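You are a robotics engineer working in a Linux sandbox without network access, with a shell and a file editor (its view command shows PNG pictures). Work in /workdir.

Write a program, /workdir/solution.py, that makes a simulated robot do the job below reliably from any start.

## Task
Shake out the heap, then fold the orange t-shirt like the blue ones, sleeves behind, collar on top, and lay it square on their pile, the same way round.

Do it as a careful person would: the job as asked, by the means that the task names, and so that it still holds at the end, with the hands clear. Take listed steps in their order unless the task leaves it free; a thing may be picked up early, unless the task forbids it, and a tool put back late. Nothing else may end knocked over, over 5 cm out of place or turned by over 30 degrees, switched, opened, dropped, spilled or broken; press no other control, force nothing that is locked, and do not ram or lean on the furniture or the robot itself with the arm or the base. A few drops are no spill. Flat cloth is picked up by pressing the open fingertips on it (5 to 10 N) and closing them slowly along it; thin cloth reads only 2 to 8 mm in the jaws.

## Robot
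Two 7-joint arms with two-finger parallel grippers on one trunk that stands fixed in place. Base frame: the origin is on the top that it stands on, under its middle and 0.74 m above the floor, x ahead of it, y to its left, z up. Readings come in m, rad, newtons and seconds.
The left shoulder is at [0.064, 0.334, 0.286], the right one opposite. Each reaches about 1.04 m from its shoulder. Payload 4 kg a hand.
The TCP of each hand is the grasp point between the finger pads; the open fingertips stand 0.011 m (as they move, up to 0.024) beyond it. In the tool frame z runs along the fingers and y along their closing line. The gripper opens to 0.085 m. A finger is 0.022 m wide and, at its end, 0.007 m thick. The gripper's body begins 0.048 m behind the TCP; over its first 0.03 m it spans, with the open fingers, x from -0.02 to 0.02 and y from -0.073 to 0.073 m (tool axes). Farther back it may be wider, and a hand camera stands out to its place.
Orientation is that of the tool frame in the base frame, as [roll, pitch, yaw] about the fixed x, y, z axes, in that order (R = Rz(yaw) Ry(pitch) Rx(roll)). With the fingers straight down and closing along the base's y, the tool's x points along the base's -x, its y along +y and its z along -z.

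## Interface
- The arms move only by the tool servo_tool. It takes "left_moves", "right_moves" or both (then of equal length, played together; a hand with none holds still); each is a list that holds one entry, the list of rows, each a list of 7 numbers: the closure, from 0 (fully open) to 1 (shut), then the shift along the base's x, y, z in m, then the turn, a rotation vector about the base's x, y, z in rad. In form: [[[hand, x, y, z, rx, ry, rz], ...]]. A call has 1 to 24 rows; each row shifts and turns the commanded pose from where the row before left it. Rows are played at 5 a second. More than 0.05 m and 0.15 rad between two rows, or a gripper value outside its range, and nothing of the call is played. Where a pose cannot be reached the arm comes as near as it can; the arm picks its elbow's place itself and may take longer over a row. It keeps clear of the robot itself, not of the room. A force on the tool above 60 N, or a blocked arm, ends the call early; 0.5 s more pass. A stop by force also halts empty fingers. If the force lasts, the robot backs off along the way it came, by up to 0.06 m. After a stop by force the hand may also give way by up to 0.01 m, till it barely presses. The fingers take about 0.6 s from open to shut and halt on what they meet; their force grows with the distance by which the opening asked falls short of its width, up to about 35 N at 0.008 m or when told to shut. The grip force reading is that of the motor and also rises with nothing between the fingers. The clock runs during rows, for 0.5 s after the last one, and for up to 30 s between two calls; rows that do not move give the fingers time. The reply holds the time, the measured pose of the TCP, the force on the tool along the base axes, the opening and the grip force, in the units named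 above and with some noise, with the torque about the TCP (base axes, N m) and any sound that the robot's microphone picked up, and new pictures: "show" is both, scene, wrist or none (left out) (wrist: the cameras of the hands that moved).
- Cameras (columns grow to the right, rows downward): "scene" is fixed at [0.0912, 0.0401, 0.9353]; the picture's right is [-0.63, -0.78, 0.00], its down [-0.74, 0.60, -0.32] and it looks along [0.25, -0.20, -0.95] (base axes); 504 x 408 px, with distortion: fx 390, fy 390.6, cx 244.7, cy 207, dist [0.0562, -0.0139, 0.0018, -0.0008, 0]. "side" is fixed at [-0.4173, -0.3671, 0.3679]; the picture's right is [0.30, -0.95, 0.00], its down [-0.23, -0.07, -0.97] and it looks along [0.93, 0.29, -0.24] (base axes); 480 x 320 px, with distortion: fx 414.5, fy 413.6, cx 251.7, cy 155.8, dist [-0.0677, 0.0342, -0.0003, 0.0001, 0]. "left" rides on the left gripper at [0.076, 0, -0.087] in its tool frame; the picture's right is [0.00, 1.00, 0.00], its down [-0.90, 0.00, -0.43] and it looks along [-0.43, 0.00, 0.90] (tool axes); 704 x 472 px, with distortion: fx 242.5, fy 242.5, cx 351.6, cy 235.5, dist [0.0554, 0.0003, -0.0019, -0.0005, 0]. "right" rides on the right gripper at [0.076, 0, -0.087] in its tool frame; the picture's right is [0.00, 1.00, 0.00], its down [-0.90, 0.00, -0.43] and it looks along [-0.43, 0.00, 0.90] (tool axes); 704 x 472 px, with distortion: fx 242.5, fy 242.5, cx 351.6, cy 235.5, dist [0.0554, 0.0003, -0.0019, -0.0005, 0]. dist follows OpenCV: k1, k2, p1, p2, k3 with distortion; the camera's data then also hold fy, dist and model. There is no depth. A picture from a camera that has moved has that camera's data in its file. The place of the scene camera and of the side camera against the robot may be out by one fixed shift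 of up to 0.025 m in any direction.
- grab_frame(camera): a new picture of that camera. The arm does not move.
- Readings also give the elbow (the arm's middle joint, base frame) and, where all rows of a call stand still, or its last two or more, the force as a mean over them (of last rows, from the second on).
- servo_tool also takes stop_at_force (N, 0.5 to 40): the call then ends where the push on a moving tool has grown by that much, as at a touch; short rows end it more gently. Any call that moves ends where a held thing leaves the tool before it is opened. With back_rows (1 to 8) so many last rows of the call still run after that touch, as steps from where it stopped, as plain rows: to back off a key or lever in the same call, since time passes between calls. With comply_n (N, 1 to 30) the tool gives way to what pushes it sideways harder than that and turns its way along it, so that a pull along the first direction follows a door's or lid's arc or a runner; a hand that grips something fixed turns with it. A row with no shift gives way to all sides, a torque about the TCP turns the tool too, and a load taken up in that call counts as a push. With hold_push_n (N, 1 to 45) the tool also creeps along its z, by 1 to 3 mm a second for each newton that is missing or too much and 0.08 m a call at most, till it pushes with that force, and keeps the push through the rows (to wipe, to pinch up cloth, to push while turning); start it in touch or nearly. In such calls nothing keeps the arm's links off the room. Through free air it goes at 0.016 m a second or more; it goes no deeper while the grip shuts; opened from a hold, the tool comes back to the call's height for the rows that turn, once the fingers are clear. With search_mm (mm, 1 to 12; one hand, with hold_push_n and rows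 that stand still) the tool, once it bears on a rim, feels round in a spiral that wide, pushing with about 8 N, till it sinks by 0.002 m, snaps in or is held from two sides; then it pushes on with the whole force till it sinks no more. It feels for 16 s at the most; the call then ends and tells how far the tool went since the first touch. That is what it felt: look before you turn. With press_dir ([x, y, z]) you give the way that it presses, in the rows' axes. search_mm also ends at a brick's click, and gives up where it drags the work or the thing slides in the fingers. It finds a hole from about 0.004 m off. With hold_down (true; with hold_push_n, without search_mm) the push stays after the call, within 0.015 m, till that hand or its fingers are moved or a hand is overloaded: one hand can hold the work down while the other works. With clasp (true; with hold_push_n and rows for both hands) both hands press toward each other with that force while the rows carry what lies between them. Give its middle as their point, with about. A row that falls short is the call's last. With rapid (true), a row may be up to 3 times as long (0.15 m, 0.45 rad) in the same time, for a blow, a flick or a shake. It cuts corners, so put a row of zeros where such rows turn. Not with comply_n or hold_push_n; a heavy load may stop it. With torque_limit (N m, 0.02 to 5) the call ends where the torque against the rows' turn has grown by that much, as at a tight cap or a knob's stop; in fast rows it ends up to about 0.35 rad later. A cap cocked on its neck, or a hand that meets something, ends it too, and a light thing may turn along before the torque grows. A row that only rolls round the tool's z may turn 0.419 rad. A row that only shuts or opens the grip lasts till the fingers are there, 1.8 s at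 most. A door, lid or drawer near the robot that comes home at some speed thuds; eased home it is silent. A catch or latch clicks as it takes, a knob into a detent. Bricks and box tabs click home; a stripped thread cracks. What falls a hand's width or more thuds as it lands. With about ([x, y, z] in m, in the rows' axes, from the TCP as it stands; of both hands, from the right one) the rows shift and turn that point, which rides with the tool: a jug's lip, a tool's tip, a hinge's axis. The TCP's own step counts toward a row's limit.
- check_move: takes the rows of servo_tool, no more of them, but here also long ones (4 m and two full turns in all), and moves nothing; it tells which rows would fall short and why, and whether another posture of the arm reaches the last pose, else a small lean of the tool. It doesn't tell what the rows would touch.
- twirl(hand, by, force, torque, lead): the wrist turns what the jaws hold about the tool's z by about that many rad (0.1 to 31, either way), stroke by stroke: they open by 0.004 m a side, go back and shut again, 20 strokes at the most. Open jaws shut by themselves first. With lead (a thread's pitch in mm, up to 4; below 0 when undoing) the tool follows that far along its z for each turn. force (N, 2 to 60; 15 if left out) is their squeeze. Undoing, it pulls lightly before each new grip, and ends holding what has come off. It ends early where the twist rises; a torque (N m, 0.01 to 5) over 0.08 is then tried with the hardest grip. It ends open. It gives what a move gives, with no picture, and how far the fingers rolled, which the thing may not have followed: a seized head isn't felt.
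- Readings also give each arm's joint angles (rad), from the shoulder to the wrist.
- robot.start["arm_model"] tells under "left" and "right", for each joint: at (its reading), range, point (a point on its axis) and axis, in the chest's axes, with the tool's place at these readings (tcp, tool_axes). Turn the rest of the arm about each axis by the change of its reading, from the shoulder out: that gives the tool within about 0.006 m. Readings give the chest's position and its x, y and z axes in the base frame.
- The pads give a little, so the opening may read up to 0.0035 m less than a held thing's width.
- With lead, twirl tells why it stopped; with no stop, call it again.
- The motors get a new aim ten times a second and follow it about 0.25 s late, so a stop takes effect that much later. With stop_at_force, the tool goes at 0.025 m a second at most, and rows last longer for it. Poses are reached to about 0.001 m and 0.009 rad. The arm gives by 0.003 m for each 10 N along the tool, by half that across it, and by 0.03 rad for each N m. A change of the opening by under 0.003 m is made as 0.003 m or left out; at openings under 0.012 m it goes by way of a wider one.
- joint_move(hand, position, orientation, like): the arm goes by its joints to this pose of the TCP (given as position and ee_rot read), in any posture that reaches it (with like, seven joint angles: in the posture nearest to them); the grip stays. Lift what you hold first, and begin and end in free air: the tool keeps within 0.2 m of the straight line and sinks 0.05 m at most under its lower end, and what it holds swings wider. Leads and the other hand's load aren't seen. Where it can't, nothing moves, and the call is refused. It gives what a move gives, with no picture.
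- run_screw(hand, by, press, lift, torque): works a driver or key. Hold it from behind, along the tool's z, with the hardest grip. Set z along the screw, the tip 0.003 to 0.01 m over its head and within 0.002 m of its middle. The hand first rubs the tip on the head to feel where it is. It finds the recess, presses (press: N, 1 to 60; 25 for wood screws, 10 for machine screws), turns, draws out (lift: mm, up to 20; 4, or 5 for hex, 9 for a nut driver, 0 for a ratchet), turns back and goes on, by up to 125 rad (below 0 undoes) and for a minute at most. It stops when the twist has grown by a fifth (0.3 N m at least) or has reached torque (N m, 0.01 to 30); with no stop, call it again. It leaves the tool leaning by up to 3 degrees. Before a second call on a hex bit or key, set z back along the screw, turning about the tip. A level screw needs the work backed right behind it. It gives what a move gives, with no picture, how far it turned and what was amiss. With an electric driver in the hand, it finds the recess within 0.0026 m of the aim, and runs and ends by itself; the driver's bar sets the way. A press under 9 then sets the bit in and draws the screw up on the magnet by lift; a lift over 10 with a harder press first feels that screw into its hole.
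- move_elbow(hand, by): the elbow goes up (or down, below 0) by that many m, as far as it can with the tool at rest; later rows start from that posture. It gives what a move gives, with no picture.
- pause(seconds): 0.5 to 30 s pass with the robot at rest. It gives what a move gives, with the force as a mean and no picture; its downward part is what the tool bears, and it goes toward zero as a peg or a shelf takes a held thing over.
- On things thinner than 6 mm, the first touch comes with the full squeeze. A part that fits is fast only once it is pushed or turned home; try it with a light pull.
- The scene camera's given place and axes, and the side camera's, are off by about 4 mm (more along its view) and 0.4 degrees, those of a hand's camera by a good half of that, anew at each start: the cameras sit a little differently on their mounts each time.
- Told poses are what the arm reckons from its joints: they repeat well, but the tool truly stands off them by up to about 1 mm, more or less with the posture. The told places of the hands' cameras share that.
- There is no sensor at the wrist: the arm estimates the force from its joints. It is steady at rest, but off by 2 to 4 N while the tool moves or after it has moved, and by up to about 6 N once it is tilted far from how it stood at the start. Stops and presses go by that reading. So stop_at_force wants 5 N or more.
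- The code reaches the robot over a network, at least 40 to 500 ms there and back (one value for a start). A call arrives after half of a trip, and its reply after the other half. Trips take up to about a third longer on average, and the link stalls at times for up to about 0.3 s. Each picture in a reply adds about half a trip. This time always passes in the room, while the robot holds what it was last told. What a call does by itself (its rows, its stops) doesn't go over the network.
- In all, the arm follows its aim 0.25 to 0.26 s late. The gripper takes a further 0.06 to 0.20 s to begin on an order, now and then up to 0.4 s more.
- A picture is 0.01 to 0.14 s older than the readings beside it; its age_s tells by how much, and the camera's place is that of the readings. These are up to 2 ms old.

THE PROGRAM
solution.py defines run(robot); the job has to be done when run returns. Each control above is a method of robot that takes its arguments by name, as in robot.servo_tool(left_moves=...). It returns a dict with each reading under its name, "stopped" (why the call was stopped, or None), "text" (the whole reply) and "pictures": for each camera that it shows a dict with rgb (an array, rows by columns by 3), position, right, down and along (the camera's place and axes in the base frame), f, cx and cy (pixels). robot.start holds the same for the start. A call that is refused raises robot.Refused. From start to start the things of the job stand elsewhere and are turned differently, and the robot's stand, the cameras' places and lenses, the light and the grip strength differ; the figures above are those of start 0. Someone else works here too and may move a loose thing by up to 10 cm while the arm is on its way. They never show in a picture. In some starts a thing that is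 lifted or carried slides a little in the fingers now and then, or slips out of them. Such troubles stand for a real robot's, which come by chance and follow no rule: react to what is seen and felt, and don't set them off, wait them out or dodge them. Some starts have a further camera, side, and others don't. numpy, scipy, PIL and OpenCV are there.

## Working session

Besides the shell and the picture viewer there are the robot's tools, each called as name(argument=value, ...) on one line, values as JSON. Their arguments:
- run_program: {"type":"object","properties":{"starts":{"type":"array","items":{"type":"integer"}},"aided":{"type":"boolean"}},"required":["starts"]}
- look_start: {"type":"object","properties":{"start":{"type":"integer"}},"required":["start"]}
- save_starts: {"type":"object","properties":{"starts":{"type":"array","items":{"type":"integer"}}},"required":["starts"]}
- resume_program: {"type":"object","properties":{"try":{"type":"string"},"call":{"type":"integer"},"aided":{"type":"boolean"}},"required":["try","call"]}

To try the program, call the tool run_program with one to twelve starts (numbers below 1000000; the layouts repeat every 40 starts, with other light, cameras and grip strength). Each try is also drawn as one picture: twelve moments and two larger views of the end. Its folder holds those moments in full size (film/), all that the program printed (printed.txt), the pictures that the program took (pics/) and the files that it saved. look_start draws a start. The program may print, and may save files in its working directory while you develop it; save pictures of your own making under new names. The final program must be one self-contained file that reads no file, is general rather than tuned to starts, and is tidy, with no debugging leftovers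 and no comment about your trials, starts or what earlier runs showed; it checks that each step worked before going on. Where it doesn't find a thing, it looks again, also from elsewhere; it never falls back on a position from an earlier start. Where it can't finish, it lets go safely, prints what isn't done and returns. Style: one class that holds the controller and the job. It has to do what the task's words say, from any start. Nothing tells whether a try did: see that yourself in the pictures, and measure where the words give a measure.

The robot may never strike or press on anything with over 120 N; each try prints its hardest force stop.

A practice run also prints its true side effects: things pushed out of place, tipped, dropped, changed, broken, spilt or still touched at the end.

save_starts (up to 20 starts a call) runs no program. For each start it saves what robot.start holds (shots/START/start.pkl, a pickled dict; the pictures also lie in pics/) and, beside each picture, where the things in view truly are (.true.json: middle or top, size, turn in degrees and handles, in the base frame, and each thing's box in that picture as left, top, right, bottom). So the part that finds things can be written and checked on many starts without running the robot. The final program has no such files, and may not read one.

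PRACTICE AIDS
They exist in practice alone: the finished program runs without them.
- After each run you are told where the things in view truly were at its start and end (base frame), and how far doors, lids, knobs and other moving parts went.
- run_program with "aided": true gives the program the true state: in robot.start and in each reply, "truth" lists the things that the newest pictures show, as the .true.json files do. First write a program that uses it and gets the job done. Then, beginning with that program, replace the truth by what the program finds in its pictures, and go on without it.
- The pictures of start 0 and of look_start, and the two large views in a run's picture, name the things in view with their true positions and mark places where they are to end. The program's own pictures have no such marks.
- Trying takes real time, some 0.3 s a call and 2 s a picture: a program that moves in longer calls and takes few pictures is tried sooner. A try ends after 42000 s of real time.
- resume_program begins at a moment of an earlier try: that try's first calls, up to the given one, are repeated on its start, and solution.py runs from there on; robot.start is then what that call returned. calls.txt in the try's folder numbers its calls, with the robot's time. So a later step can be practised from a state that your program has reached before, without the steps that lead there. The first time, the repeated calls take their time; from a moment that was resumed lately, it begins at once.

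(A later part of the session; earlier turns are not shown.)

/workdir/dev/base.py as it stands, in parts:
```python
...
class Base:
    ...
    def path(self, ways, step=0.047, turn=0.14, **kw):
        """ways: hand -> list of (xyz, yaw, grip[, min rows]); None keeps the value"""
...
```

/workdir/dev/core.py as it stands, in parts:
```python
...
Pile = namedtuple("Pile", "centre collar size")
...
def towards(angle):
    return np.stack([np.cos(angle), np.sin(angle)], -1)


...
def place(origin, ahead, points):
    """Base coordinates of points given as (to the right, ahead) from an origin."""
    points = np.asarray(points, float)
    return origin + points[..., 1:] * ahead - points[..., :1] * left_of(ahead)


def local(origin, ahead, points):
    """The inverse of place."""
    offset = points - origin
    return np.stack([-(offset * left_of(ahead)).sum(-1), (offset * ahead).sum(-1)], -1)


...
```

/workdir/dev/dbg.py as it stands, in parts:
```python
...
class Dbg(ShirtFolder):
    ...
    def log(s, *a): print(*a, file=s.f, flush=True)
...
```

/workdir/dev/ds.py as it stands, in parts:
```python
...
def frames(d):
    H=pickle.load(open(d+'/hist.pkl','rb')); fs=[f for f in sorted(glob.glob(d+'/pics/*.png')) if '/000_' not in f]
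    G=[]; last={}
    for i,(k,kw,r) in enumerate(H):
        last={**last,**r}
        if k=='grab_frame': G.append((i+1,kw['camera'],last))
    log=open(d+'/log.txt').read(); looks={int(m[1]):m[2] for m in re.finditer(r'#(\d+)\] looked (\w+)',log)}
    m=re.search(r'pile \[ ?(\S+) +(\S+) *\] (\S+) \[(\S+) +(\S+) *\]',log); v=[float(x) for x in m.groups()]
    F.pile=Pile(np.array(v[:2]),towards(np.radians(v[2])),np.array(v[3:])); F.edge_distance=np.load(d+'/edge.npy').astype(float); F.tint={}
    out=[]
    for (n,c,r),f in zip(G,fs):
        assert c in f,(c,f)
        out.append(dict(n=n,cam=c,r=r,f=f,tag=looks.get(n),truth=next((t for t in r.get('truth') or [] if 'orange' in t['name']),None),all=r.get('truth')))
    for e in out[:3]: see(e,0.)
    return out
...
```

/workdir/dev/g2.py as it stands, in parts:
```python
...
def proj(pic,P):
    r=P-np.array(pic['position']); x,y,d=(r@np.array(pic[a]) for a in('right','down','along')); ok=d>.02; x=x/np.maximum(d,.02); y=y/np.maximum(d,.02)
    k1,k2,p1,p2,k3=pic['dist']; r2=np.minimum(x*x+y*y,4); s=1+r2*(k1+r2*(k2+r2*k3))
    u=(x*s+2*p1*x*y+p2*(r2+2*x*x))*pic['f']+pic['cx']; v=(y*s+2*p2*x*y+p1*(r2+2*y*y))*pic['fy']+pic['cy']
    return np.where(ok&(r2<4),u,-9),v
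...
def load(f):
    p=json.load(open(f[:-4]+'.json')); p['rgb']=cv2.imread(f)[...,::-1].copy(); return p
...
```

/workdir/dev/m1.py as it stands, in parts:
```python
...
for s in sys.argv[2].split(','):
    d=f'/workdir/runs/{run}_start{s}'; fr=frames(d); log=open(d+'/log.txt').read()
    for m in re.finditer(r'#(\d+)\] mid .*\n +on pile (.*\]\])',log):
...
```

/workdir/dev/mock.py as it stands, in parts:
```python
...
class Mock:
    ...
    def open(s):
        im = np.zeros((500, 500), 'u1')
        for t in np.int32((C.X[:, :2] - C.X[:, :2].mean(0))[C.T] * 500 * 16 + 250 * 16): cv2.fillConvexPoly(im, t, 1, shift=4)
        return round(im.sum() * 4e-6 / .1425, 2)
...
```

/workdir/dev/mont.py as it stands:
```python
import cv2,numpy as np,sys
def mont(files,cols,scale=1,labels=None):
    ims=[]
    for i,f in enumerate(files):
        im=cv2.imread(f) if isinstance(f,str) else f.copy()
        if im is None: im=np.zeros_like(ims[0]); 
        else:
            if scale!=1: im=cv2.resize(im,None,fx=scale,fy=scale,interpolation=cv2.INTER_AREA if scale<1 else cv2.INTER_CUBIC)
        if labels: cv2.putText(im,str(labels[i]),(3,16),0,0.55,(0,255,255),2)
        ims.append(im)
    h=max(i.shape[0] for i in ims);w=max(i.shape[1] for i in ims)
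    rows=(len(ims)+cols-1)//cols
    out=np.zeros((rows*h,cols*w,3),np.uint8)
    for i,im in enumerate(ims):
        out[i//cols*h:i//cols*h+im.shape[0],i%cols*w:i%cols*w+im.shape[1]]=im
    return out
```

View /workdir/v/a.png

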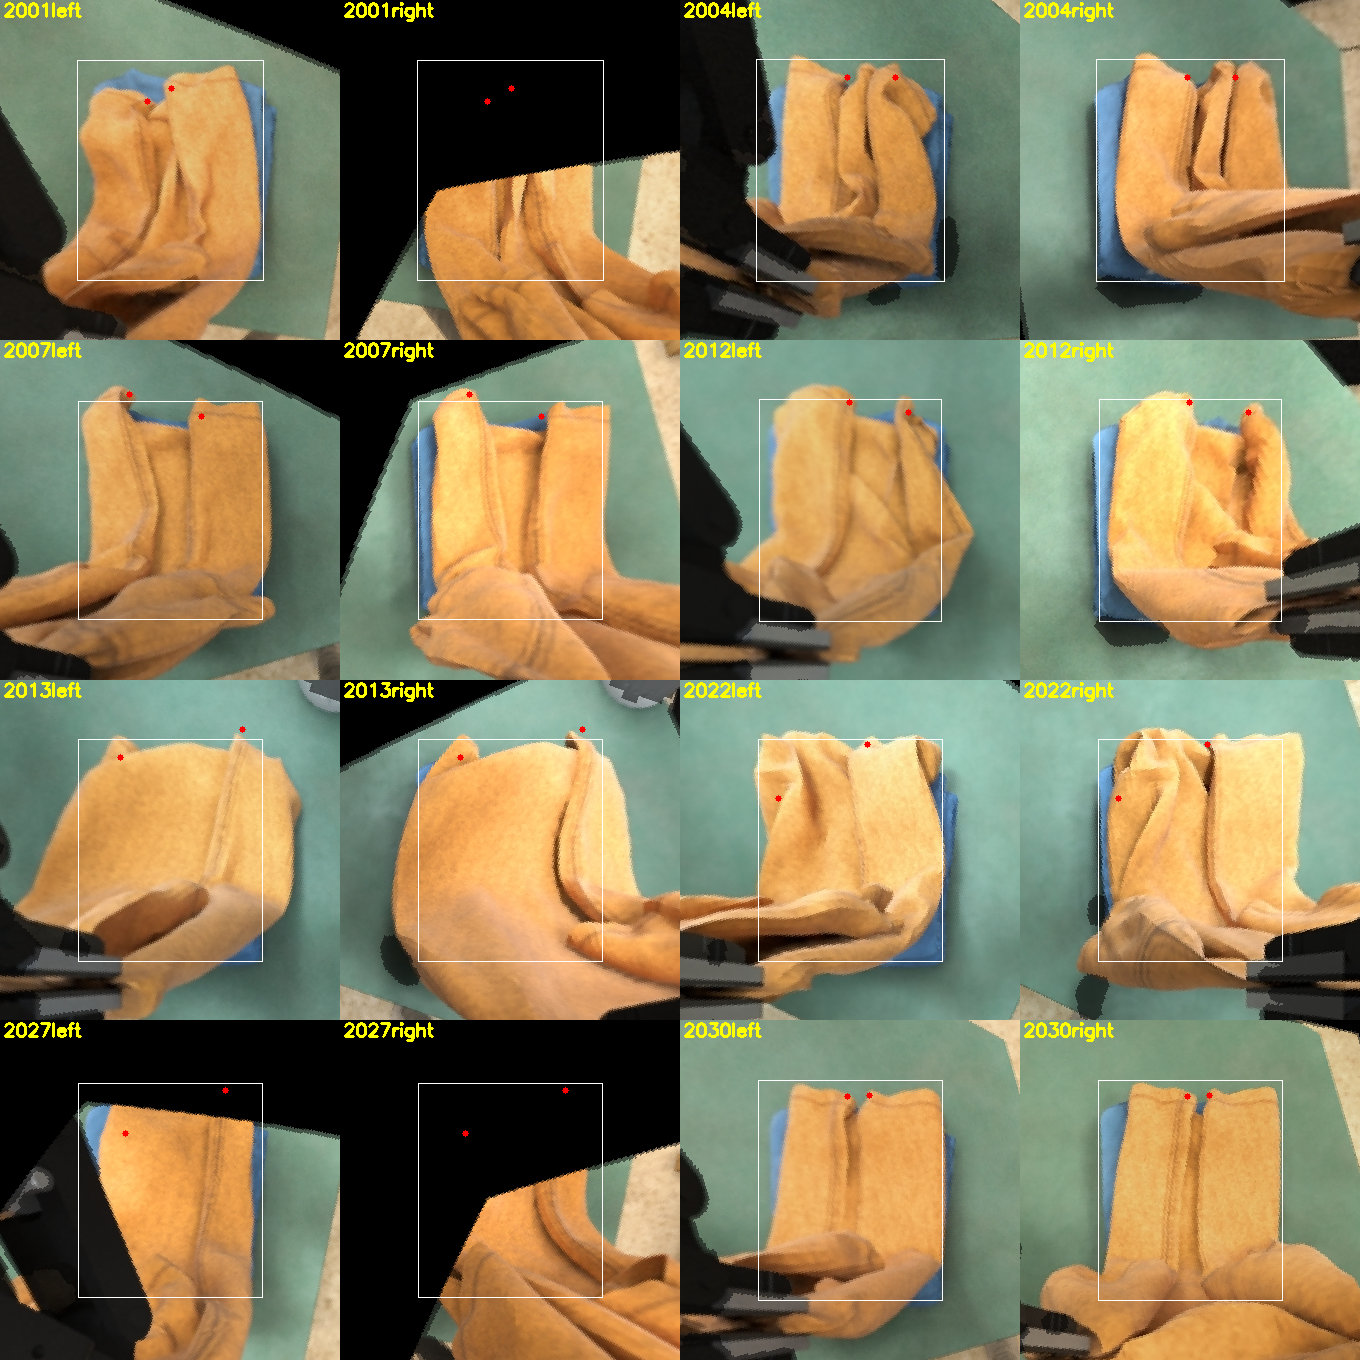

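```bash
cd /workdir; for s in 2001 2004 2007 2012 2013 2022 2027 2030; do echo -n "$s: "; grep -A1 -E "looked (flat|side|end)" runs/012_start$s/log.txt | grep -oE "looked [a-z]+|top_z': [0-9.]+|lies_open': [0-9.]+" | sed "s/looked //; s/top_z': /z/; s/lies_open': /o/" | tr '\n' ' '; echo; done; python3 - <<'E'
import sys,glob,re; sys.path.insert(0,'/workdir/dev')
from mont import *
T=[]
for s in (2001,2004,2007,2012,2027,2030):
    f=sorted(glob.glob(f'/workdir/runs/012_start{s}/m*_end.png'))[0]
    print(f, len(glob.glob(f'/workdir/runs/012_start{s}/pics/*')))
E
ls runs/012_start2001/film runs/012_start2001/pics | head -80
```

```text
2001: flat o0.87 z0.036 side o0.69 z0.038 side o0.52 z0.037 end o0.24 z0.085 
2004: flat o0.8 z0.042 flat o0.87 z0.042 side o0.7 z0.042 side o0.53 z0.039 end o0.24 z0.092 
2007: flat o0.86 z0.053 flat o0.85 z0.039 side o0.64 z0.039 side o0.47 z0.041 end o0.28 z0.086 
2012: flat o0.84 z0.048 flat o0.83 z0.04 flat o0.83 z0.039 side o0.63 z0.041 side o0.5 z0.041 end o0.25 z0.085 
2013: flat o0.89 z0.035 side o0.7 z0.035 side o0.54 z0.032 end o0.32 z0.089 flat o0.65 z0.035 
2022: flat o0.77 z0.043 side o0.68 z0.043 side o0.52 z0.037 side o0.5 z0.037 end o0.28 z0.08 
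2027: flat o0.92 z0.035 side o0.72 z0.035 side o0.53 z0.046 end o0.26 z0.096 side o0.47 z0.049 side o0.45 z0.044 side o0.45 z0.045 side o0.44 z0.045 
2030: flat o0.86 z0.034 side o0.68 z0.041 side o0.51 z0.041 end o0.25 z0.083 
/workdir/runs/012_start2001/m15_end.png 112
/workdir/runs/012_start2004/m19_end.png 114
/workdir/runs/012_start2007/m18_end.png 106
/workdir/runs/012_start2012/m20_end.png 106
/workdir/runs/012_start2027/m19_end.png 120
/workdir/runs/012_start2030/m16_end.png 106
runs/012_start2001/film:
00_0s.png
01_24s.png
02_55s.png
03_91s.png
04_115s.png
05_153s.png
06_218s.png
07_275s.png
08_344s.png
09_430s.png
10_533s.png
11_637s.png

runs/012_start2001/pics:
000_left.json
000_left.png
000_right.json
000_right.png
000_scene.json
000_scene.png
000_side.json
000_side.png
005_left.json
005_left.png
006_right.json
006_right.png
008_scene.json
008_scene.png
013_left.json
013_left.png
020_right.json
020_right.png
024_left.json
024_left.png
039_right.json
039_right.png
046_right.json
046_right.png
047_left.json
047_left.png
069_right.json
069_right.png
075_left.json
075_left.png
076_right.json
076_right.png
090_right.json
090_right.png
095_left.json
095_left.png
096_right.json
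096_right.png
114_right.json
114_right.png
119_left.json
119_left.png
120_right.json
120_right.png
131_right.json
131_right.png
137_left.json
137_left.png
138_right.json
138_right.png
150_right.json
150_right.png
156_left.json
156_left.png
160_left.json
160_left.png
161_right.json
161_right.png
169_side.json
169_side.png
170_left.json
170_left.png
171_right.json
171_right.png
173_side.json
```

```bash
cd /workdir/dev; cat > m2.py <<'E'
"""m2.py run starts: end pictures from the hand camera, in the pile's axes, large"""
from ds import *
run=sys.argv[1]; T=[]
for s in sys.argv[2].split(','):
    d=f'/workdir/runs/{run}_start{s}'; fr=frames(d); log=open(d+'/log.txt').read()
    for m in re.finditer(r'#(\d+)\] looked end',log):
        n=int(m[1])
        v=[float(x) for x in re.findall(r'pile \[ ?(\S+) +(\S+) *\] (\S+) \[(\S+) +(\S+) *\]',log[:m.start()])[-1]]
        F.pile=pile=Pile(np.array(v[:2]),towards(np.radians(v[2])),np.array(v[3:]))
        for e in fr:
            if e['n']==n:
                pic=load(e['f'])
                u,vv=np.meshgrid(np.linspace(-.15,.15,450),np.linspace(.15,-.15,450)); Q=place(pile.centre,pile.collar,np.dstack([u,vv]))
                uv=np.array(proj(pic,np.dstack([Q,np.full(u.shape,.054)]).reshape(-1,3))[:2] if False else proj(pic,np.dstack([Q,np.full(u.shape,.054)]).reshape(-1,3)),dtype=object)
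                uv=np.asarray(proj(pic,np.dstack([Q,np.full(u.shape,.054)]).reshape(-1,3)),'f4')
                im=cv2.remap(pic['rgb'],uv[:,0].reshape(u.shape),uv[:,1].reshape(u.shape),cv2.INTER_CUBIC)[...,::-1].copy()
                t=max((t for t in e['all'] or [] if 'blue' in t['name']),key=lambda t:t['centre'][2],default=None)
                C=place(np.array(t['centre'][:2]),towards(np.radians(t['yaw']+90)),np.array([(-1,-1),(1,-1),(1,1),(-1,1)])*(.0945,.1145)) if t else place(pile.centre,pile.collar,np.array([(-1,-1),(1,-1),(1,1),(-1,1)])*(.0945,.1145))
                c=local(pile.centre,pile.collar,C); cv2.polylines(im,[np.int32(np.c_[225+1500*c[:,0],225-1500*c[:,1]])],True,(255,255,255),1)
                st=re.search(r'STACK (\w+)',log[m.start():]); cv2.putText(im,s+' '+(st[1] if st else ''),(3,16),0,.6,(0,255,255),2); T.append(im)
cv2.imwrite('/workdir/v/a.png',mont(T,4,1))
E
cat g2.py | head -30; python3 m2.py 012 2001,2004,2007,2012,2013,2022,2027,2030
```

```text
import sys,glob,json,pickle; sys.path.insert(0,'/workdir/dev')
from core import *; from mont import mont
def proj(pic,P):
    r=P-np.array(pic['position']); x,y,d=(r@np.array(pic[a]) for a in('right','down','along')); ok=d>.02; x=x/np.maximum(d,.02); y=y/np.maximum(d,.02)
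    k1,k2,p1,p2,k3=pic['dist']; r2=np.minimum(x*x+y*y,4); s=1+r2*(k1+r2*(k2+r2*k3))
    u=(x*s+2*p1*x*y+p2*(r2+2*x*x))*pic['f']+pic['cx']; v=(y*s+2*p2*x*y+p1*(r2+2*y*y))*pic['fy']+pic['cy']
    return np.where(ok&(r2<4),u,-9),v
def top(pic,z=0):
    u,v=proj(pic,np.dstack([GRID,np.full(GRID.shape[:2],z)])); return cv2.remap(pic['rgb'],u.astype('f4'),v.astype('f4'),1)
def load(f):
    p=json.load(open(f[:-4]+'.json')); p['rgb']=cv2.imread(f)[...,::-1].copy(); return p
if __name__=='__main__':
    T=[]
    for s in (13,32,0,1,3,6,12,20,29,39):
        fs=[f for f in sorted(glob.glob(f'/workdir/runs/009_start{s}/pics/*.png')) if not '/000_' in f][:3]
        ims=[top(load(f)).astype('f4') for f in fs[:2]]; w=[(i.sum(-1,keepdims=True)>120)+1e-3 for i in ims]
        im=((ims[0]*w[0]+ims[1]*w[1])/(w[0]+w[1])).astype('u1')[::-1,::-1,::-1].copy()
        e=np.load(f'/workdir/runs/009_start{s}/edge.npy')[::-1,::-1]; im[abs(e)<.0021]=(0,0,255)
        for x in np.arange(0,.8,.1):
            for y in np.arange(-.6,.7,.1): cv2.circle(im,(int(699-(y+.7)/CELL),int(499-(x+.2)/CELL)),2,(255,255,255),-1)
        cv2.putText(im,str(s),(5,30),0,1,(0,255,255),2); T.append(im)
    cv2.imwrite('/workdir/v/a.png',mont(T,3,.9))Traceback (most recent call last):
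  File "/workdir/dev/m2.py", line 16, in <module>
    im=cv2.remap(pic['rgb'],uv[:,0].reshape(u.shape),uv[:,1].reshape(u.shape),cv2.INTER_CUBIC)[...,::-1].copy()
                            ~~~~~~~~~~~~~~~^^^^^^^^^
ValueError: cannot reshape array of size 2 into shape (450,450)
```

```bash
cd /workdir/dev; python3 - <<'E'
s=open('m2.py').read()
import re
s=re.sub(r"                uv=np.array\(proj.*\n","",s)
s=s.replace("uv=np.asarray(proj(pic,np.dstack([Q,np.full(u.shape,.054)]).reshape(-1,3)),'f4')","uv=np.asarray(proj(pic,np.dstack([Q,np.full(u.shape,.054)]).reshape(-1,3)),'f4').T.copy()")
s=s.replace("uv[:,0].reshape(u.shape),uv[:,1].reshape(u.shape)","uv[:,0].reshape(u.shape).copy(),uv[:,1].reshape(u.shape).copy()")
open('m2.py','w').write(s)
E
python3 m2.py 012 2001,2004,2007,2012,2013,2022,2027,2030
```

```text
(no output)
```

View /workdir/v/a.png

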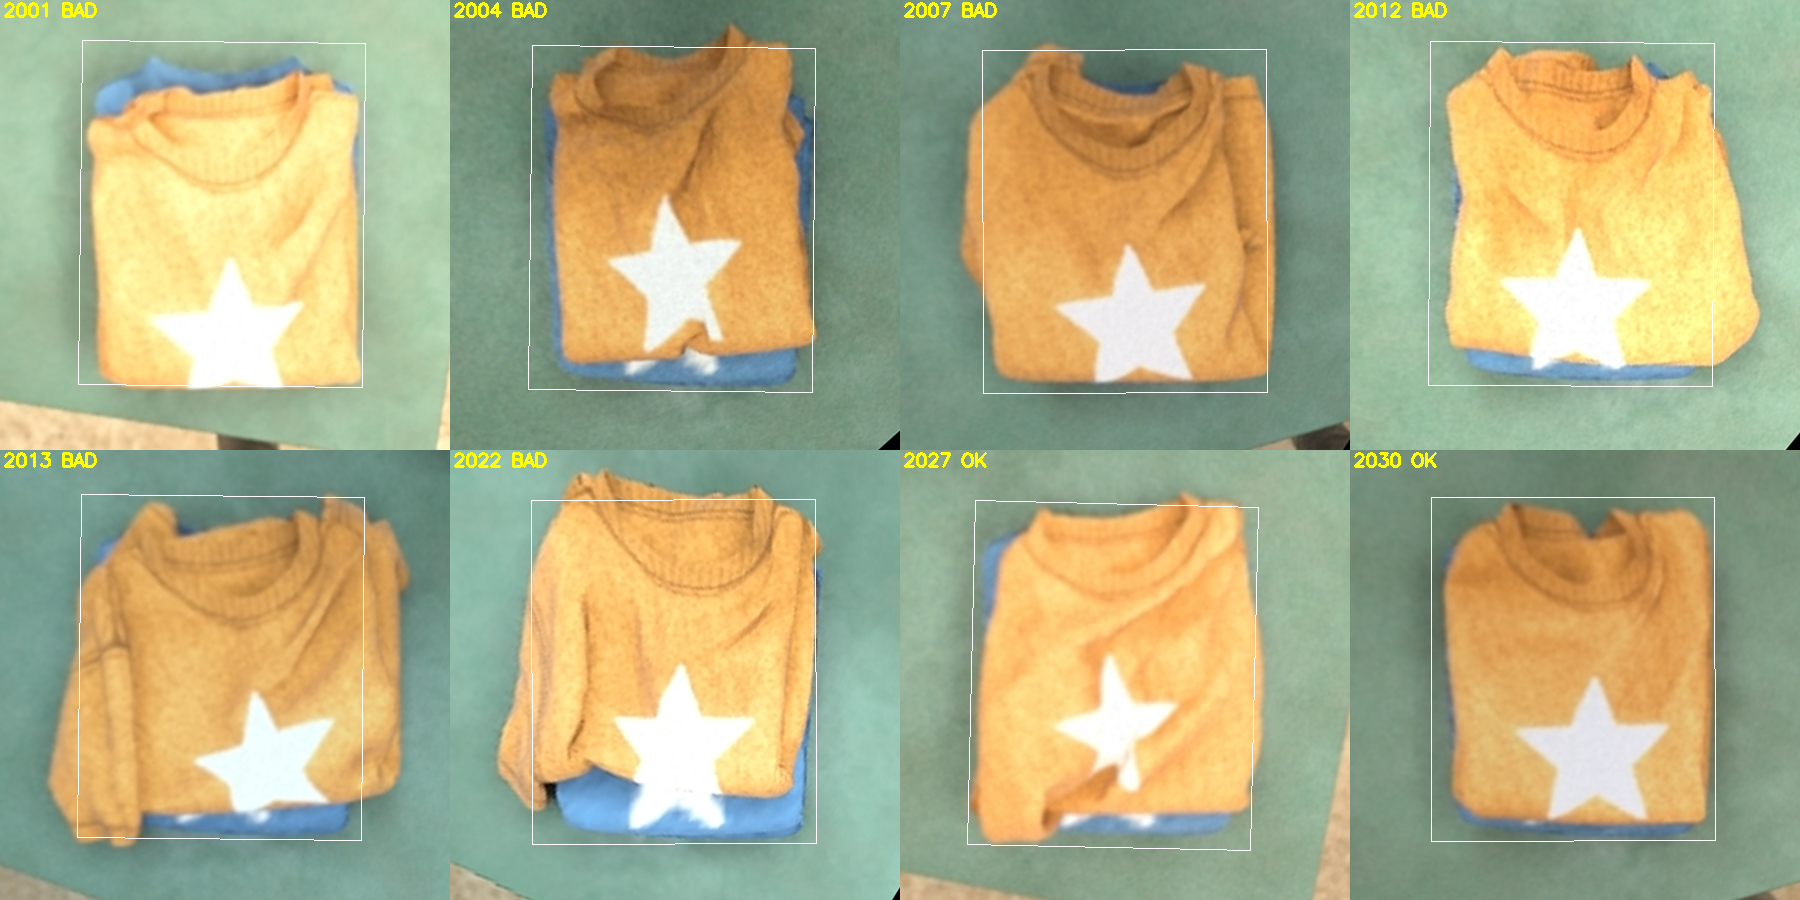

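```bash
cd /workdir; for d in runs/012_start*; do echo -n "${d##*start}: "; grep -E "  LAY|shape|is flat|STACK|SETBACK" $d/log.txt | sed -E 's/  LAY ([a-z]+) ([0-9.]+).*/| \1(\2)/; s/ +shape ([0-9.]+) (\w+) corners (\w)\w+ cuffs (\w)\w+/\1 \2 h\3 c\4/; s/ +is flat/flat?/; s/STACK (\w+).*/STACK \1/; s/.*SETBACK.*/SETBACK/' | tr '\n' ' '; echo; echo; done; python3 dev/sh2.py 012 'heap|rope|flap|diam|sleeves|flat|swap' a 2015,2018,2020,2029 .62 10
```

```text
2001: | rope(1.0) | diam(1.2) 0.94 None hT cT | sleeves(0.6) 0.93 None hT cT | flat(11.5) flat? True STACK BAD | back(3.9) SETBACK | rope(0.5) | diam(1.1) 0.93 None hT cT | sleeves(0.8) 0.74 None hF cF | rope(0.5) | diam(1.2) 

2004: | rope(1.5) | flap(0.7) | rope(0.6) | diam(3.6) 0.94 True hF cT | sleeves(2.1) 0.96 True hT cT | flat(22.3) flat? False 0.92 True hF cT | sleeves(7.8) 0.95 None hT cT | flat(32.5) flat? True STACK BAD | back(8.0) SETBACK | rope(0.6) | diam(3.6) 

2007: | rope(0.7) | diam(2.6) 0.63 None hF cF | rope(0.5) | diam(3.8) 0.95 True hF cT | sleeves(2.4) 0.97 None hT cT | flat(17.3) flat? False 0.91 False hT cT | flat(21.6) flat? True STACK BAD | back(7.9) SETBACK | rope(0.5) 

2012: | rope(2.0) | rope(1.3) | diam(5.7) 0.92 True hF cT | sleeves(6.4) 0.93 None hT cT | flat(18.8) flat? False 0.91 False hT cT | swap(4.9) 0.91 False hT cT | flat(36.6) flat? False 0.92 False hT cT | sleeves(6.2) 0.93 None hT cT | flat(31.8) flat? True STACK BAD 

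2013: | rope(1.0) | diam(0.2) 0.95 None hF cT | sleeves(0.9) 0.94 None hT cT | flat(8.8) flat? True STACK BAD | back(9.6) SETBACK | rope(1.0) | diam(0.2) 0.93 True hT cF | flat(14.8) flat? False 0.79 True hF cF | diam(0.9) 

2015: | rope(2.1) | rope(2.7) | rope(2.8) | rope(2.9) | rope(2.8) | flap(1.9) | diam(8.2) 0.89 None hF cT | sleeves(3.0) 0.96 None hT cT | flat(28.3) flat? False 0.9 False hT cF | flat(35.4) flat? False 0.86 False hF cF | diam(10.4) 0.8 None hF cT | sleeves(6.6) 

2018: | rope(1.8) | flap(1.2) | rope(1.2) | flap(1.3) | rope(1.3) | diam(10.0) 0.64 None hF cT | rope(1.2) | flap(1.2) | rope(1.5) | flap(1.5) | rope(1.3) | rope(2.1) | flap(1.7) 

2020: | rope(2.5) | flap(2.2) | diam(7.8) 0.77 True hF cT | sleeves(2.8) 0.96 True hT cT | swap(5.2) 0.81 False hF cF | diam(11.1) 0.69 True hT cF | rope(3.1) | diam(41.4) 0.82 None hF cT | sleeves(5.4) 0.96 True hT cT | swap(4.6) 0.82 False hF cF | diam(11.8) 0.8 None hT cT | sleeves(6.0) 

2022: | rope(0.9) | flap(0.8) | diam(4.7) 0.93 None hF cT | sleeves(4.2) 0.95 None hT cT | flat(16.1) flat? True STACK BAD 

2027: | rope(0.4) | rope(0.4) | rope(0.4) | flap(0.3) | rope(0.5) | diam(1.1) 0.93 True hF cT | sleeves(1.2) 0.93 None hT cT | flat(19.0) flat? True STACK OK | back(9.2) SETBACK | rope(1.4) 

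2029: | rope(4.5) | flap(3.6) | diam(14.7) 0.95 True hT cT | swap(7.3) 0.77 False hF cF | rope(4.2) | diam(14.5) 0.8 True hF cT | sleeves(23.7) 0.89 True hT cF | swap(40.5) 0.77 False hF cF | diam(13.1) 0.93 True hF cT | sleeves(53.4) 0.91 True hT cT | flat(56.8) 

2030: | rope(0.5) | flap(0.4) | diam(0.3) 0.93 None hF cT | sleeves(0.4) 0.95 None hT cT | flat(3.2) flat? True STACK OK | back(3.3) SETBACK | rope(0.5) | diam(0.4) 0.96 None hF cT | sleeves(0.4) 
```

View /workdir/v/a.png

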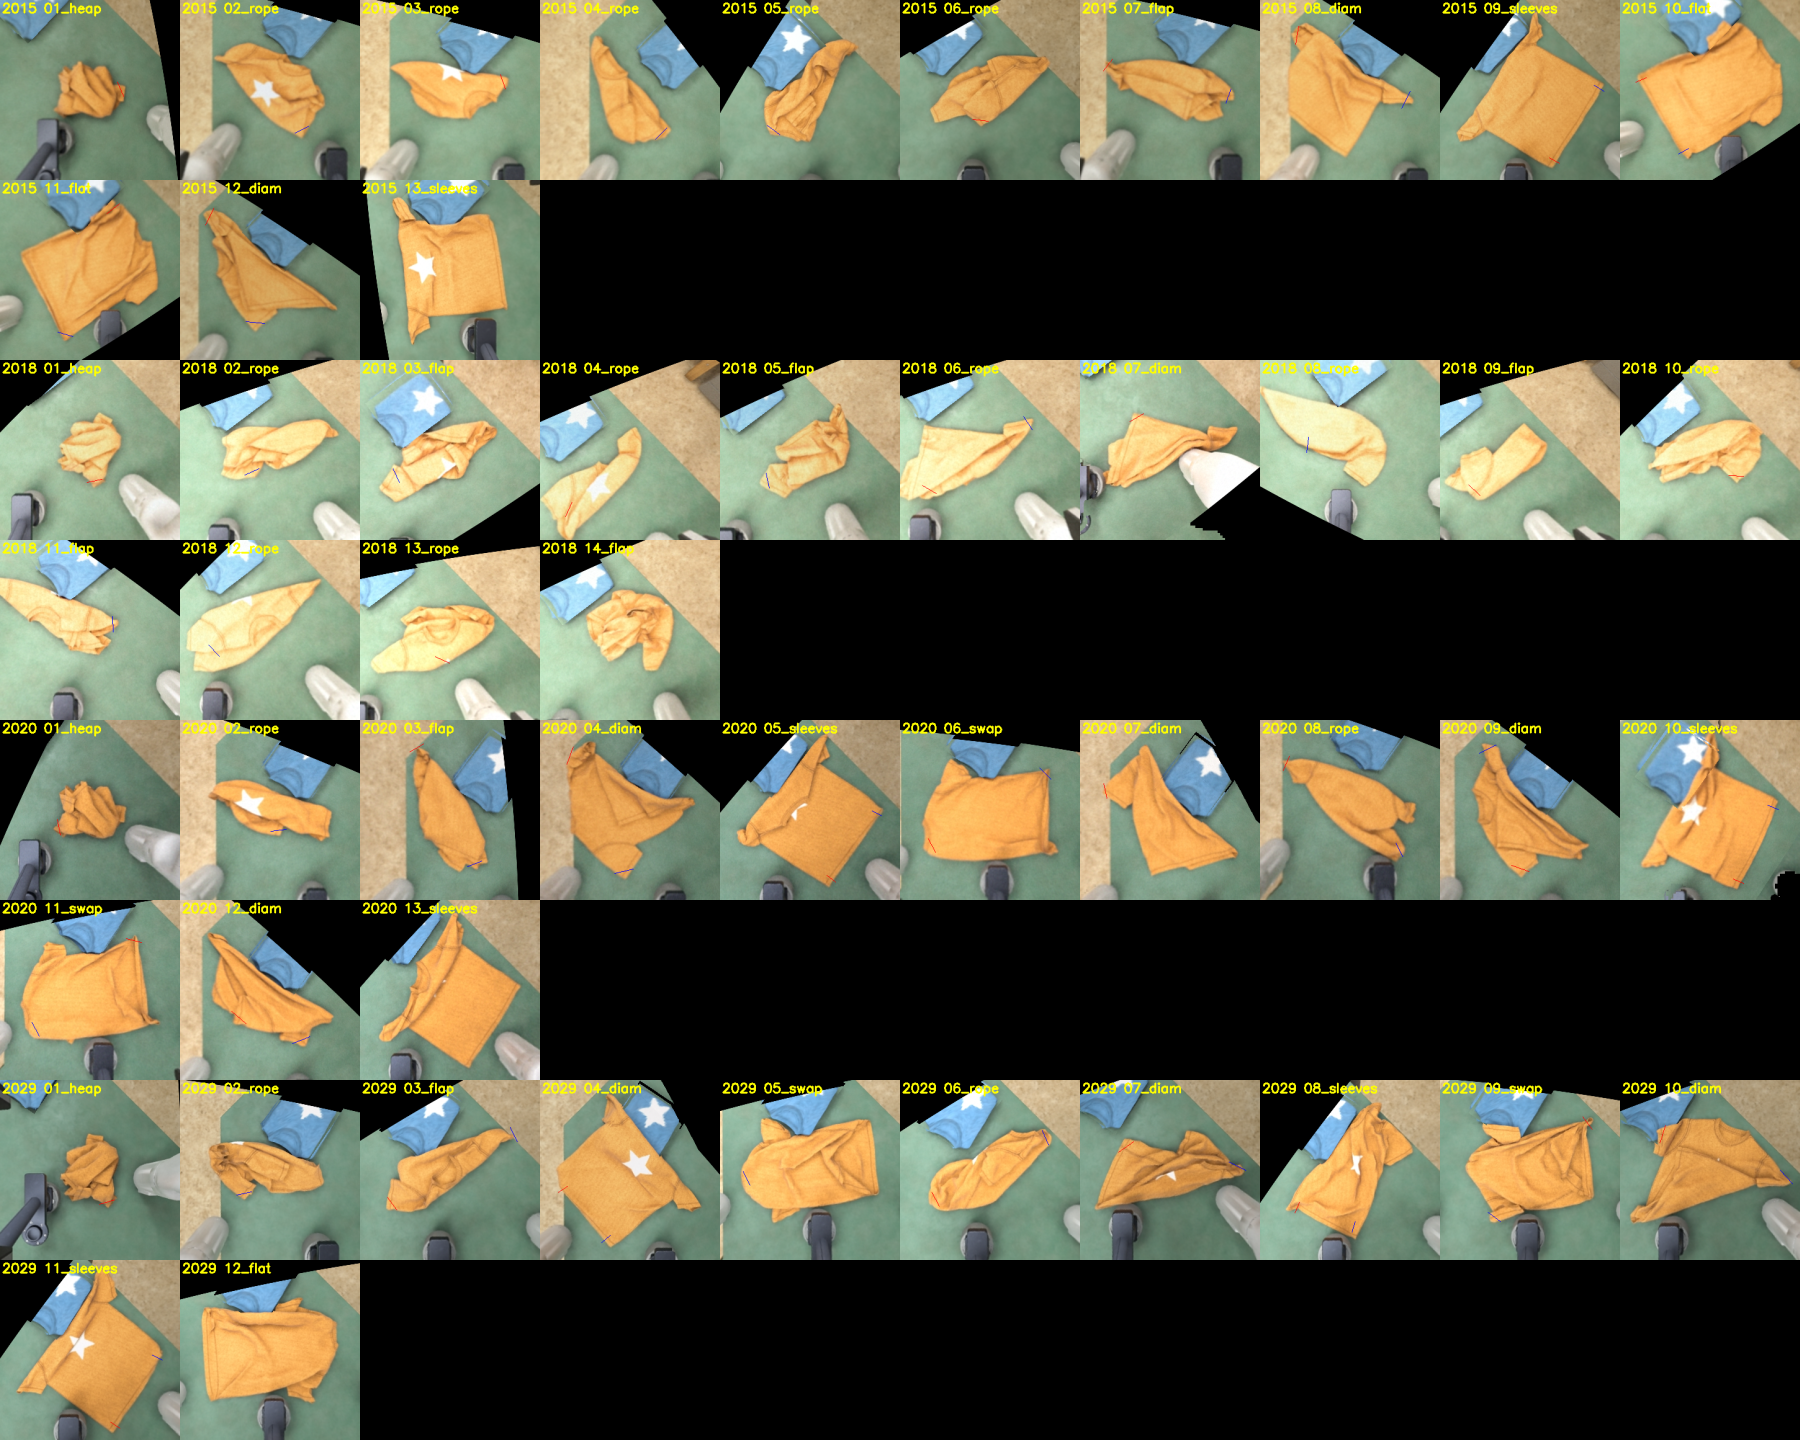

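```bash
cd /workdir/dev; cat h9.py; for s in 2020 2029; do grep -E -A8 "LAY (swap|flat)" ../runs/012_start$s/log.txt | grep -E "LAY|pinched|stretched|looked|route" | cut -c1-170; done
```

```text
import sys,pickle,numpy as np
np.set_printoptions(linewidth=250,suppress=True,precision=3)
H=pickle.load(open('/workdir/runs/'+sys.argv[1].replace('/','_start')+'/hist.pkl','rb'))
for i in range(int(sys.argv[2])-1,int(sys.argv[3])):
    k,kw,r=H[i]; t=next((t for t in r.get('truth') or [] if 'orange' in t['name']),None)
    print(i+1,k,{a:(len(b[0]) if 'moves' in a else b) for a,b in kw.items() if a not in('position','like','orientation')},r.get('t'),r.get('stopped') or '')
    if 'left_position' in r:
        for h in('left','right'): print('     ',h[0],np.array(r[h+'_position']),np.array(r[h+'_ee_rot']).round(2),r[h+'_force'],r[h+'_grip_width'],np.array(r[h+'_joint angles']).round(1))
    if t: print('      T',np.array(t['own_corners']+[t['neck']]).round(3).tolist(),t['top_z'])
  LAY swap 5.2 ([0.2, -0.16], -90, -1)
[264s 2984 #106] pinched l [0.048, -0.157, 0.026] F[1.3, -0.4, 3.4] w0.0017 r [0.257, -0.303, 0.028] F[-0.6, -3.9, 6.9] w0.0031
[276s 3291 #110] stretched 0.254 -> 0.266 l [0.332, 0.264, 0.48] F[-4.6, -0.4, -1.0] w0.0017 r [0.07, 0.264, 0.479] F[5.7, 0.0, 0.0] w0.0031
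[303s 3709 #118] looked swap l [0.196, 0.034, 0.464] F[0.5, -0.7, -0.5] w0.0853 r [0.36, -0.5, 0.329] F[0.2, 0.7, 0.3] w0.0847
  LAY swap 4.6 ([0.23, -0.14], -82, -1)
[515s 6500 #221] pinched l [0.077, -0.152, 0.026] F[0.9, -0.4, 2.6] w0.0024 r [0.316, -0.264, 0.026] F[-0.6, -3.3, 2.7] w0.0054
[525s 6789 #225] stretched 0.263 -> 0.275 l [0.314, 0.295, 0.481] F[-4.7, -0.9, -0.7] w0.0024 r [0.043, 0.258, 0.481] F[4.4, -0.4, -1.4] w0.0027
[545s 7106 #233] looked swap l [0.36, 0.5, 0.33] F[-0.1, 1.9, 0.6] w0.0853 r [0.204, 0.048, 0.462] F[0.3, -0.5, -1.2] w0.0853
  LAY swap 7.3 ([0.22, -0.16], -82, -1)
[232s 2467 #85] pinched l [0.226, 0.298, 0.028] F[0.3, 0.2, 8.4] w0.0023 r [0.069, 0.163, 0.027] F[-2.0, 1.5, 4.6] w0.002
[240s 2641 #88] stretched 0.208 -> 0.216 l [0.267, 0.274, 0.48] F[-3.8, 0.0, -0.5] w0.0023 r [0.056, 0.246, 0.48] F[5.0, 1.0, -0.4] w0.002
[262s 2905 #96] looked swap l [0.36, 0.5, 0.33] F[-0.1, -0.4, -0.2] w0.0851 r [0.188, 0.032, 0.463] F[0.2, 1.4, 0.2] w0.0848
  LAY swap 40.5 ([0.22, -0.19], -90, -1)
[430s 5447 #171] pinched l [0.148, 0.114, 0.028] F[0.0, 0.3, 6.5] w0.0023 r [0.096, -0.067, 0.029] F[-1.4, 0.4, 1.4] w0.0049
[440s 5718 #176] stretched 0.189 -> 0.237 l [0.334, 0.232, 0.478] F[-3.4, 0.7, 0.0] w0.0029 r [0.101, 0.232, 0.48] F[6.1, 1.2, 0.2] w0.0043
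  LAY flat 56.8 ([0.18, 0.18], 90, -1)
[595s 7742 #237] pinched l [0.007, -0.132, 0.026] F[0.9, -1.0, 4.0] w0.0023 r [0.222, -0.266, 0.028] F[-2.2, -1.3, 6.8] w0.0036
[602s 7895 #239] stretched 0.254 -> 0.266 l [0.052, -0.24, 0.48] F[4.2, 1.6, -0.1] w0.0023 r [0.317, -0.24, 0.48] F[-4.7, -0.2, 0.9] w0.0032
[624s 8169 #246] looked flat l [0.36, 0.5, 0.331] F[0.5, 1.1, 0.7] w0.0851 r [0.18, -0.011, 0.464] F[-0.4, 0.9, 1.3] w0.0851
```

```bash
cd /workdir/dev; python3 h9.py 012/2020 106 114 | cut -c1-200; python3 h9.py 012/2029 237 243 | cut -c1-200; grep -E -A8 "LAY (swap|flat)" ../runs/012_start20{01,13,15,22,27,30,07,12,04}/log.txt | grep -E "stretched" | cut -c18-130; grep -m1 "pile \[" ../runs/012_start20{20,29}/log.txt
```

```text
106 servo_tool {'right_moves': 7, 'left_moves': 7} 263.9 
      l [ 0.048 -0.157  0.026] [-3.14 -0.   -0.62] [1.3, -0.4, 3.4] 0.0017 [ 1.6  0.8 -0.   1.7  0.   0.7 -1. ]
      r [ 0.257 -0.303  0.028] [-3.14  0.24 -0.49] [-0.6, -3.9, 6.9] 0.0031 [-0.1  0.6 -0.1  2.5 -0.2  0.3 -0.3]
      T [[0.032, -0.146, 0.006], [0.272, -0.318, 0.013], [0.497, -0.157, 0.009], [0.188, 0.115, 0.007], [0.261, -0.054, 0.006]] 0.037
107 servo_tool {'right_moves': 24, 'left_moves': 24} 270.4 
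      l [0.277 0.201 0.48 ] [-3.13  0.03 -2.7 ] [-0.1, -1.4, -1.5] 0.0017 [ 1.1 -0.2  0.4  1.4  0.1  1.8  2. ]
      r [0.097 0.037 0.48 ] [ 3.14  0.09 -0.86] [0.9, -1.4, -0.7] 0.0031 [ 0.6  0.3 -1.2  1.2  0.2  1.8 -2.6]
      T [[0.288, 0.215, 0.464], [0.106, 0.015, 0.469], [0.094, -0.035, 0.129], [0.29, 0.235, 0.124], [0.176, 0.102, 0.04]] 0.476
108 servo_tool {'right_moves': 10, 'left_moves': 10} 273.0 
      l [0.328 0.264 0.481] [2.67 0.36 2.64] [-2.3, -0.5, -0.5] 0.0017 [ 1.3 -0.3  0.2  1.7  0.7  1.7  2.6]
      r [0.076 0.264 0.479] [-2.71  0.19 -0.98] [2.6, -2.4, -1.3] 0.0031 [ 1.3  0.6 -0.9  0.8  0.8  1.6 -2.9]
      T [[0.353, 0.27, 0.476], [0.083, 0.246, 0.464], [0.064, 0.238, 0.128], [0.368, 0.289, 0.131], [0.191, 0.306, 0.049]] 0.478
109 move_elbow {'hand': 'right', 'by': 0.2} 274.8 
      l [0.328 0.264 0.481] [2.67 0.36 2.64] [-2.3, -0.5, -0.5] 0.0017 [ 1.3 -0.3  0.2  1.7  0.7  1.7  2.6]
      r [0.075 0.264 0.479] [-2.7   0.19 -0.98] [3.1, -0.2, -0.1] 0.0031 [ 1.5  0.5 -0.4  0.8  0.6  1.5 -2.8]
      T [[0.353, 0.27, 0.476], [0.082, 0.246, 0.464], [0.061, 0.222, 0.129], [0.367, 0.289, 0.132], [0.192, 0.294, 0.049]] 0.478
110 servo_tool {'left_moves': 1, 'right_moves': 1} 275.6 
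      l [0.332 0.264 0.48 ] [2.67 0.36 2.64] [-4.6, -0.4, -1.0] 0.0017 [ 1.3 -0.3  0.2  1.7  0.7  1.7  2.6]
      r [0.07  0.264 0.479] [-2.7   0.19 -0.99] [5.7, 0.0, 0.0] 0.0031 [ 1.5  0.5 -0.4  0.8  0.6  1.6 -2.8]
      T [[0.359, 0.269, 0.474], [0.078, 0.246, 0.464], [0.053, 0.226, 0.129], [0.361, 0.289, 0.132], [0.188, 0.299, 0.051]] 0.477
111 servo_tool {'right_moves': 5, 'left_moves': 5, 'rapid': True} 278.3 
      l [0.332 0.264 0.479] [2.68 0.36 2.64] [-6.3, -0.2, -1.4] 0.0017 [ 1.3 -0.3  0.3  1.7  0.7  1.7  2.6]
      r [0.07  0.264 0.479] [-2.7   0.19 -0.99] [4.3, -1.9, -2.2] 0.0031 [ 1.7  0.4 -0.1  0.8  0.4  1.5 -2.7]
      T [[0.359, 0.269, 0.473], [0.077, 0.245, 0.463], [0.055, 0.217, 0.123], [0.363, 0.287, 0.131], [0.188, 0.298, 0.05]] 0.477
112 servo_tool {'right_moves': 18, 'left_moves': 18} 282.5 
      l [ 0.328 -0.155  0.032] [ 2.98 -0.07  2.73] [-2.4, -0.1, -1.2] 0.0017 [ 1.3  1.   0.3  1.2 -0.2  1.1  2.6]
      r [ 0.073 -0.154  0.033] [ 2.96 -0.3  -0.99] [1.3, 1.6, 3.9] 0.0031 [ 1.5  0.6 -0.1  2.4  0.1  0.5 -2.7]
      T [[0.348, -0.15, 0.014], [0.082, -0.182, 0.031], [0.08, 0.054, 0.001], [0.363, 0.144, 0.005], [0.137, 0.231, 0.003]] 0.037
113 servo_tool {'right_moves': 8, 'left_moves': 8} 285.5 
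      l [ 0.301 -0.169  0.131] [ 2.98 -0.07  2.74] [0.9, 0.5, -2.3] 0.0364 [ 1.3  0.8  0.3  1.2 -0.1  1.3  2.5]
      r [ 0.1   -0.17   0.133] [ 2.96 -0.3  -0.99] [1.1, -0.2, -0.9] 0.036 [ 1.3  0.3 -0.1  2.3  0.1  0.9 -2.5]
      T [[0.343, -0.161, 0.024], [0.087, -0.196, 0.014], [0.08, 0.053, 0.001], [0.363, 0.144, 0.005], [0.137, 0.23, 0.004]] 0.032
114 servo_tool {'left_moves': 18, 'right_moves': 18, 'rapid': True} 293.3 
      l [0.196 0.034 0.464] [-3.14 -0.   -0.13] [1.9, 0.4, -0.6] 0.0853 [ 1.8  0.   0.7  1.3 -0.   1.8 -1. ]
      r [ 0.36  -0.5    0.329] [ 3.14  0.   -0.  ] [0.6, 0.4, -1.0] 0.0847 [ 1.6 -0.7  1.2  1.7  0.7  1.7 -0.3]
      T [[0.343, -0.161, 0.024], [0.087, -0.196, 0.014], [0.08, 0.053, 0.001], [0.363, 0.144, 0.005], [0.137, 0.23, 0.004]] 0.032
237 servo_tool {'right_moves': 7, 'left_moves': 7} 595.0 
      l [ 0.007 -0.133  0.026] [-3.14  0.    2.58] [0.9, -1.0, 4.0] 0.0023 [ 1.6  0.8 -0.1  1.8  0.1  0.6  2. ]
      r [ 0.222 -0.266  0.028] [ 3.14  0.37 -0.43] [-2.2, -1.3, 6.8] 0.0036 [-0.   0.6 -0.1  2.5 -0.3  0.4 -0.2]
      T [[-0.017, -0.128, 0.006], [0.229, -0.287, 0.006], [0.503, -0.109, 0.001], [0.111, 0.163, 0.003], [0.284, -0.03, 0.002]] 0.042
238 servo_tool {'right_moves': 23, 'left_moves': 23} 600.5 
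      l [ 0.058 -0.24   0.48 ] [-2.96  0.18  2.38] [2.6, 1.2, 0.0] 0.0023 [ 1.5  0.5 -0.1  0.7  0.1  1.7  2.3]
      r [ 0.311 -0.24   0.48 ] [ 2.88 -0.06  1.33] [-2.4, 0.8, 0.7] 0.0032 [ 0.3 -0.3 -0.1  1.6  0.1  1.6  0.9]
      T [[0.04, -0.241, 0.459], [0.335, -0.225, 0.473], [0.356, -0.198, 0.128], [0.047, -0.265, 0.108], [0.239, -0.256, 0.051]] 0.479
239 servo_tool {'left_moves': 1, 'right_moves': 1} 601.5 
      l [ 0.052 -0.24   0.48 ] [-2.96  0.18  2.38] [4.2, 1.6, -0.1] 0.0023 [ 1.5  0.5 -0.1  0.7  0.1  1.7  2.3]
      r [ 0.317 -0.24   0.48 ] [ 2.89 -0.06  1.32] [-4.7, -0.2, 0.9] 0.0032 [ 0.3 -0.2 -0.1  1.5  0.1  1.6  0.9]
      T [[0.035, -0.242, 0.458], [0.341, -0.225, 0.473], [0.358, -0.202, 0.128], [0.047, -0.249, 0.11], [0.238, -0.256, 0.051]] 0.479
240 servo_tool {'right_moves': 5, 'left_moves': 5, 'rapid': True} 605.3 
      l [ 0.052 -0.24   0.479] [-2.96  0.18  2.38] [2.9, 1.0, -0.7] 0.0023 [ 1.5  0.5 -0.1  0.7  0.1  1.7  2.3]
      r [ 0.317 -0.24   0.479] [ 2.88 -0.06  1.32] [-4.4, 0.9, -1.8] 0.0032 [ 0.3 -0.2 -0.1  1.5  0.1  1.6  0.9]
      T [[0.035, -0.243, 0.458], [0.34, -0.224, 0.472], [0.351, -0.193, 0.128], [0.05, -0.239, 0.107], [0.235, -0.243, 0.049]] 0.478
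241 servo_tool {'right_moves': 18, 'left_moves': 18} 609.8 
      l [0.056 0.181 0.032] [ 2.8  -0.17  2.33] [1.8, 1.0, 0.2] 0.0023 [1.8 0.6 0.1 2.5 0.1 0.4 2.2]
      r [0.313 0.181 0.045] [3.05 0.29 1.3 ] [-1.6, -0.5, 1.2] 0.0032 [ 1.1  1.1 -0.3  0.9  0.3  1.4 -0. ]
      T [[0.042, 0.191, 0.011], [0.331, 0.191, 0.032], [0.366, -0.081, 0.001], [0.036, -0.121, 0.002], [0.24, -0.204, 0.003]] 0.055
242 servo_tool {'right_moves': 10, 'left_moves': 10} 613.4 
      l [0.083 0.194 0.132] [ 2.71 -0.26  2.36] [-0.5, 0.9, -1.3] 0.036 [1.6 0.3 0.  2.3 0.1 1.  2.3]
      r [0.285 0.194 0.143] [-3.09  0.33  1.33] [-1.8, 0.1, 1.8] 0.0364 [ 1.1  1.1 -0.3  0.7  0.2  1.7  0. ]
      T [[0.038, 0.198, 0.015], [0.329, 0.212, 0.022], [0.366, -0.081, 0.001], [0.036, -0.121, 0.002], [0.24, -0.204, 0.003]] 0.056
243 servo_tool {'right_moves': 17, 'left_moves': 17, 'rapid': True} 619.0 
      l [0.36  0.5   0.331] [-3.14 -0.    0.  ] [0.4, 1.2, 0.2] 0.0851 [ 0.5  0.1  1.1  1.7 -0.1  1.4  0.7]
      r [ 0.18  -0.011  0.464] [-3.14  0.    0.2 ] [-0.3, 0.9, 1.1] 0.0851 [ 1.   0.1 -0.2  1.3  0.   1.8 -1. ]
      T [[0.038, 0.198, 0.015], [0.329, 0.212, 0.022], [0.366, -0.081, 0.001], [0.036, -0.121, 0.002], [0.24, -0.204, 0.003]] 0.056
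2001/log.txt-[222s 2496 #84] stretched 0.246 -> 0.278 l [0.489, -0.223, 0.48] F[-4.4, 0.0, -1.8] w0.0032 r [0.224
2013/log.txt-[231s 2407 #87] stretched 0.233 -> 0.269 l [0.525, -0.217, 0.48] F[-4.5, -2.3, -1.7] w0.0027 r [0.33
2015/log.txt-[421s 5346 #163] stretched 0.273 -> 0.305 l [0.46, -0.076, 0.481] F[-2.5, -1.8, -0.9] w0.0023 r [0.1
2015/log.txt-[480s 6151 #187] stretched 0.266 -> 0.305 l [0.459, -0.076, 0.48] F[-2.9, -2.4, -1.7] w0.0029 r [0.2
2022/log.txt-[300s 3486 #109] stretched 0.260 -> 0.293 l [0.542, -0.152, 0.481] F[-2.1, -4.8, -1.4] w0.0024 r [0.
2027/log.txt-[346s 4398 #144] stretched 0.243 -> 0.267 l [0.485, -0.223, 0.481] F[-5.7, -0.1, 1.0] w0.0029 r [0.2
2030/log.txt-[284s 2978 #102] stretched 0.262 -> 0.298 l [0.597, -0.004, 0.481] F[-3.3, -4.7, -3.5] w0.0023 r [0.
2007/log.txt-[330s 3960 #120] stretched 0.260 -> 0.296 l [0.495, -0.168, 0.481] F[-4.3, -1.4, 0.1] w0.0024 r [0.2
2007/log.txt-[374s 4622 #138] stretched 0.268 -> 0.292 l [0.462, -0.12, 0.481] F[-4.5, -0.1, -0.3] w0.0028 r [0.1
2012/log.txt-[310s 4491 #113] stretched 0.247 -> 0.283 l [0.532, -0.21, 0.481] F[-2.3, -5.2, 1.4] w0.0024 r [0.33
2012/log.txt-[408s 5648 #154] stretched 0.265 -> 0.301 l [0.537, -0.205, 0.48] F[-0.7, -6.0, 1.1] w0.0024 r [0.32
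2012/log.txt-[500s 7373 #200] stretched 0.272 -> 0.284 l [0.532, -0.209, 0.481] F[-0.2, -4.1, 1.3] w0.004 r [0.33
2004/log.txt-[288s 3269 #112] stretched 0.259 -> 0.283 l [0.538, -0.156, 0.48] F[-2.1, -3.1, 1.2] w0.0024 r [0.36
2004/log.txt-[375s 4688 #153] stretched 0.267 -> 0.291 l [0.551, -0.207, 0.48] F[-3.2, -2.1, -1.3] w0.0027 r [0.3
../runs/012_start2020/log.txt:   pile [0.442 0.027] 143.6 [0.186 0.222] True
../runs/012_start2029/log.txt:   pile [0.415 0.053] 146.0 [0.187 0.224] True
```

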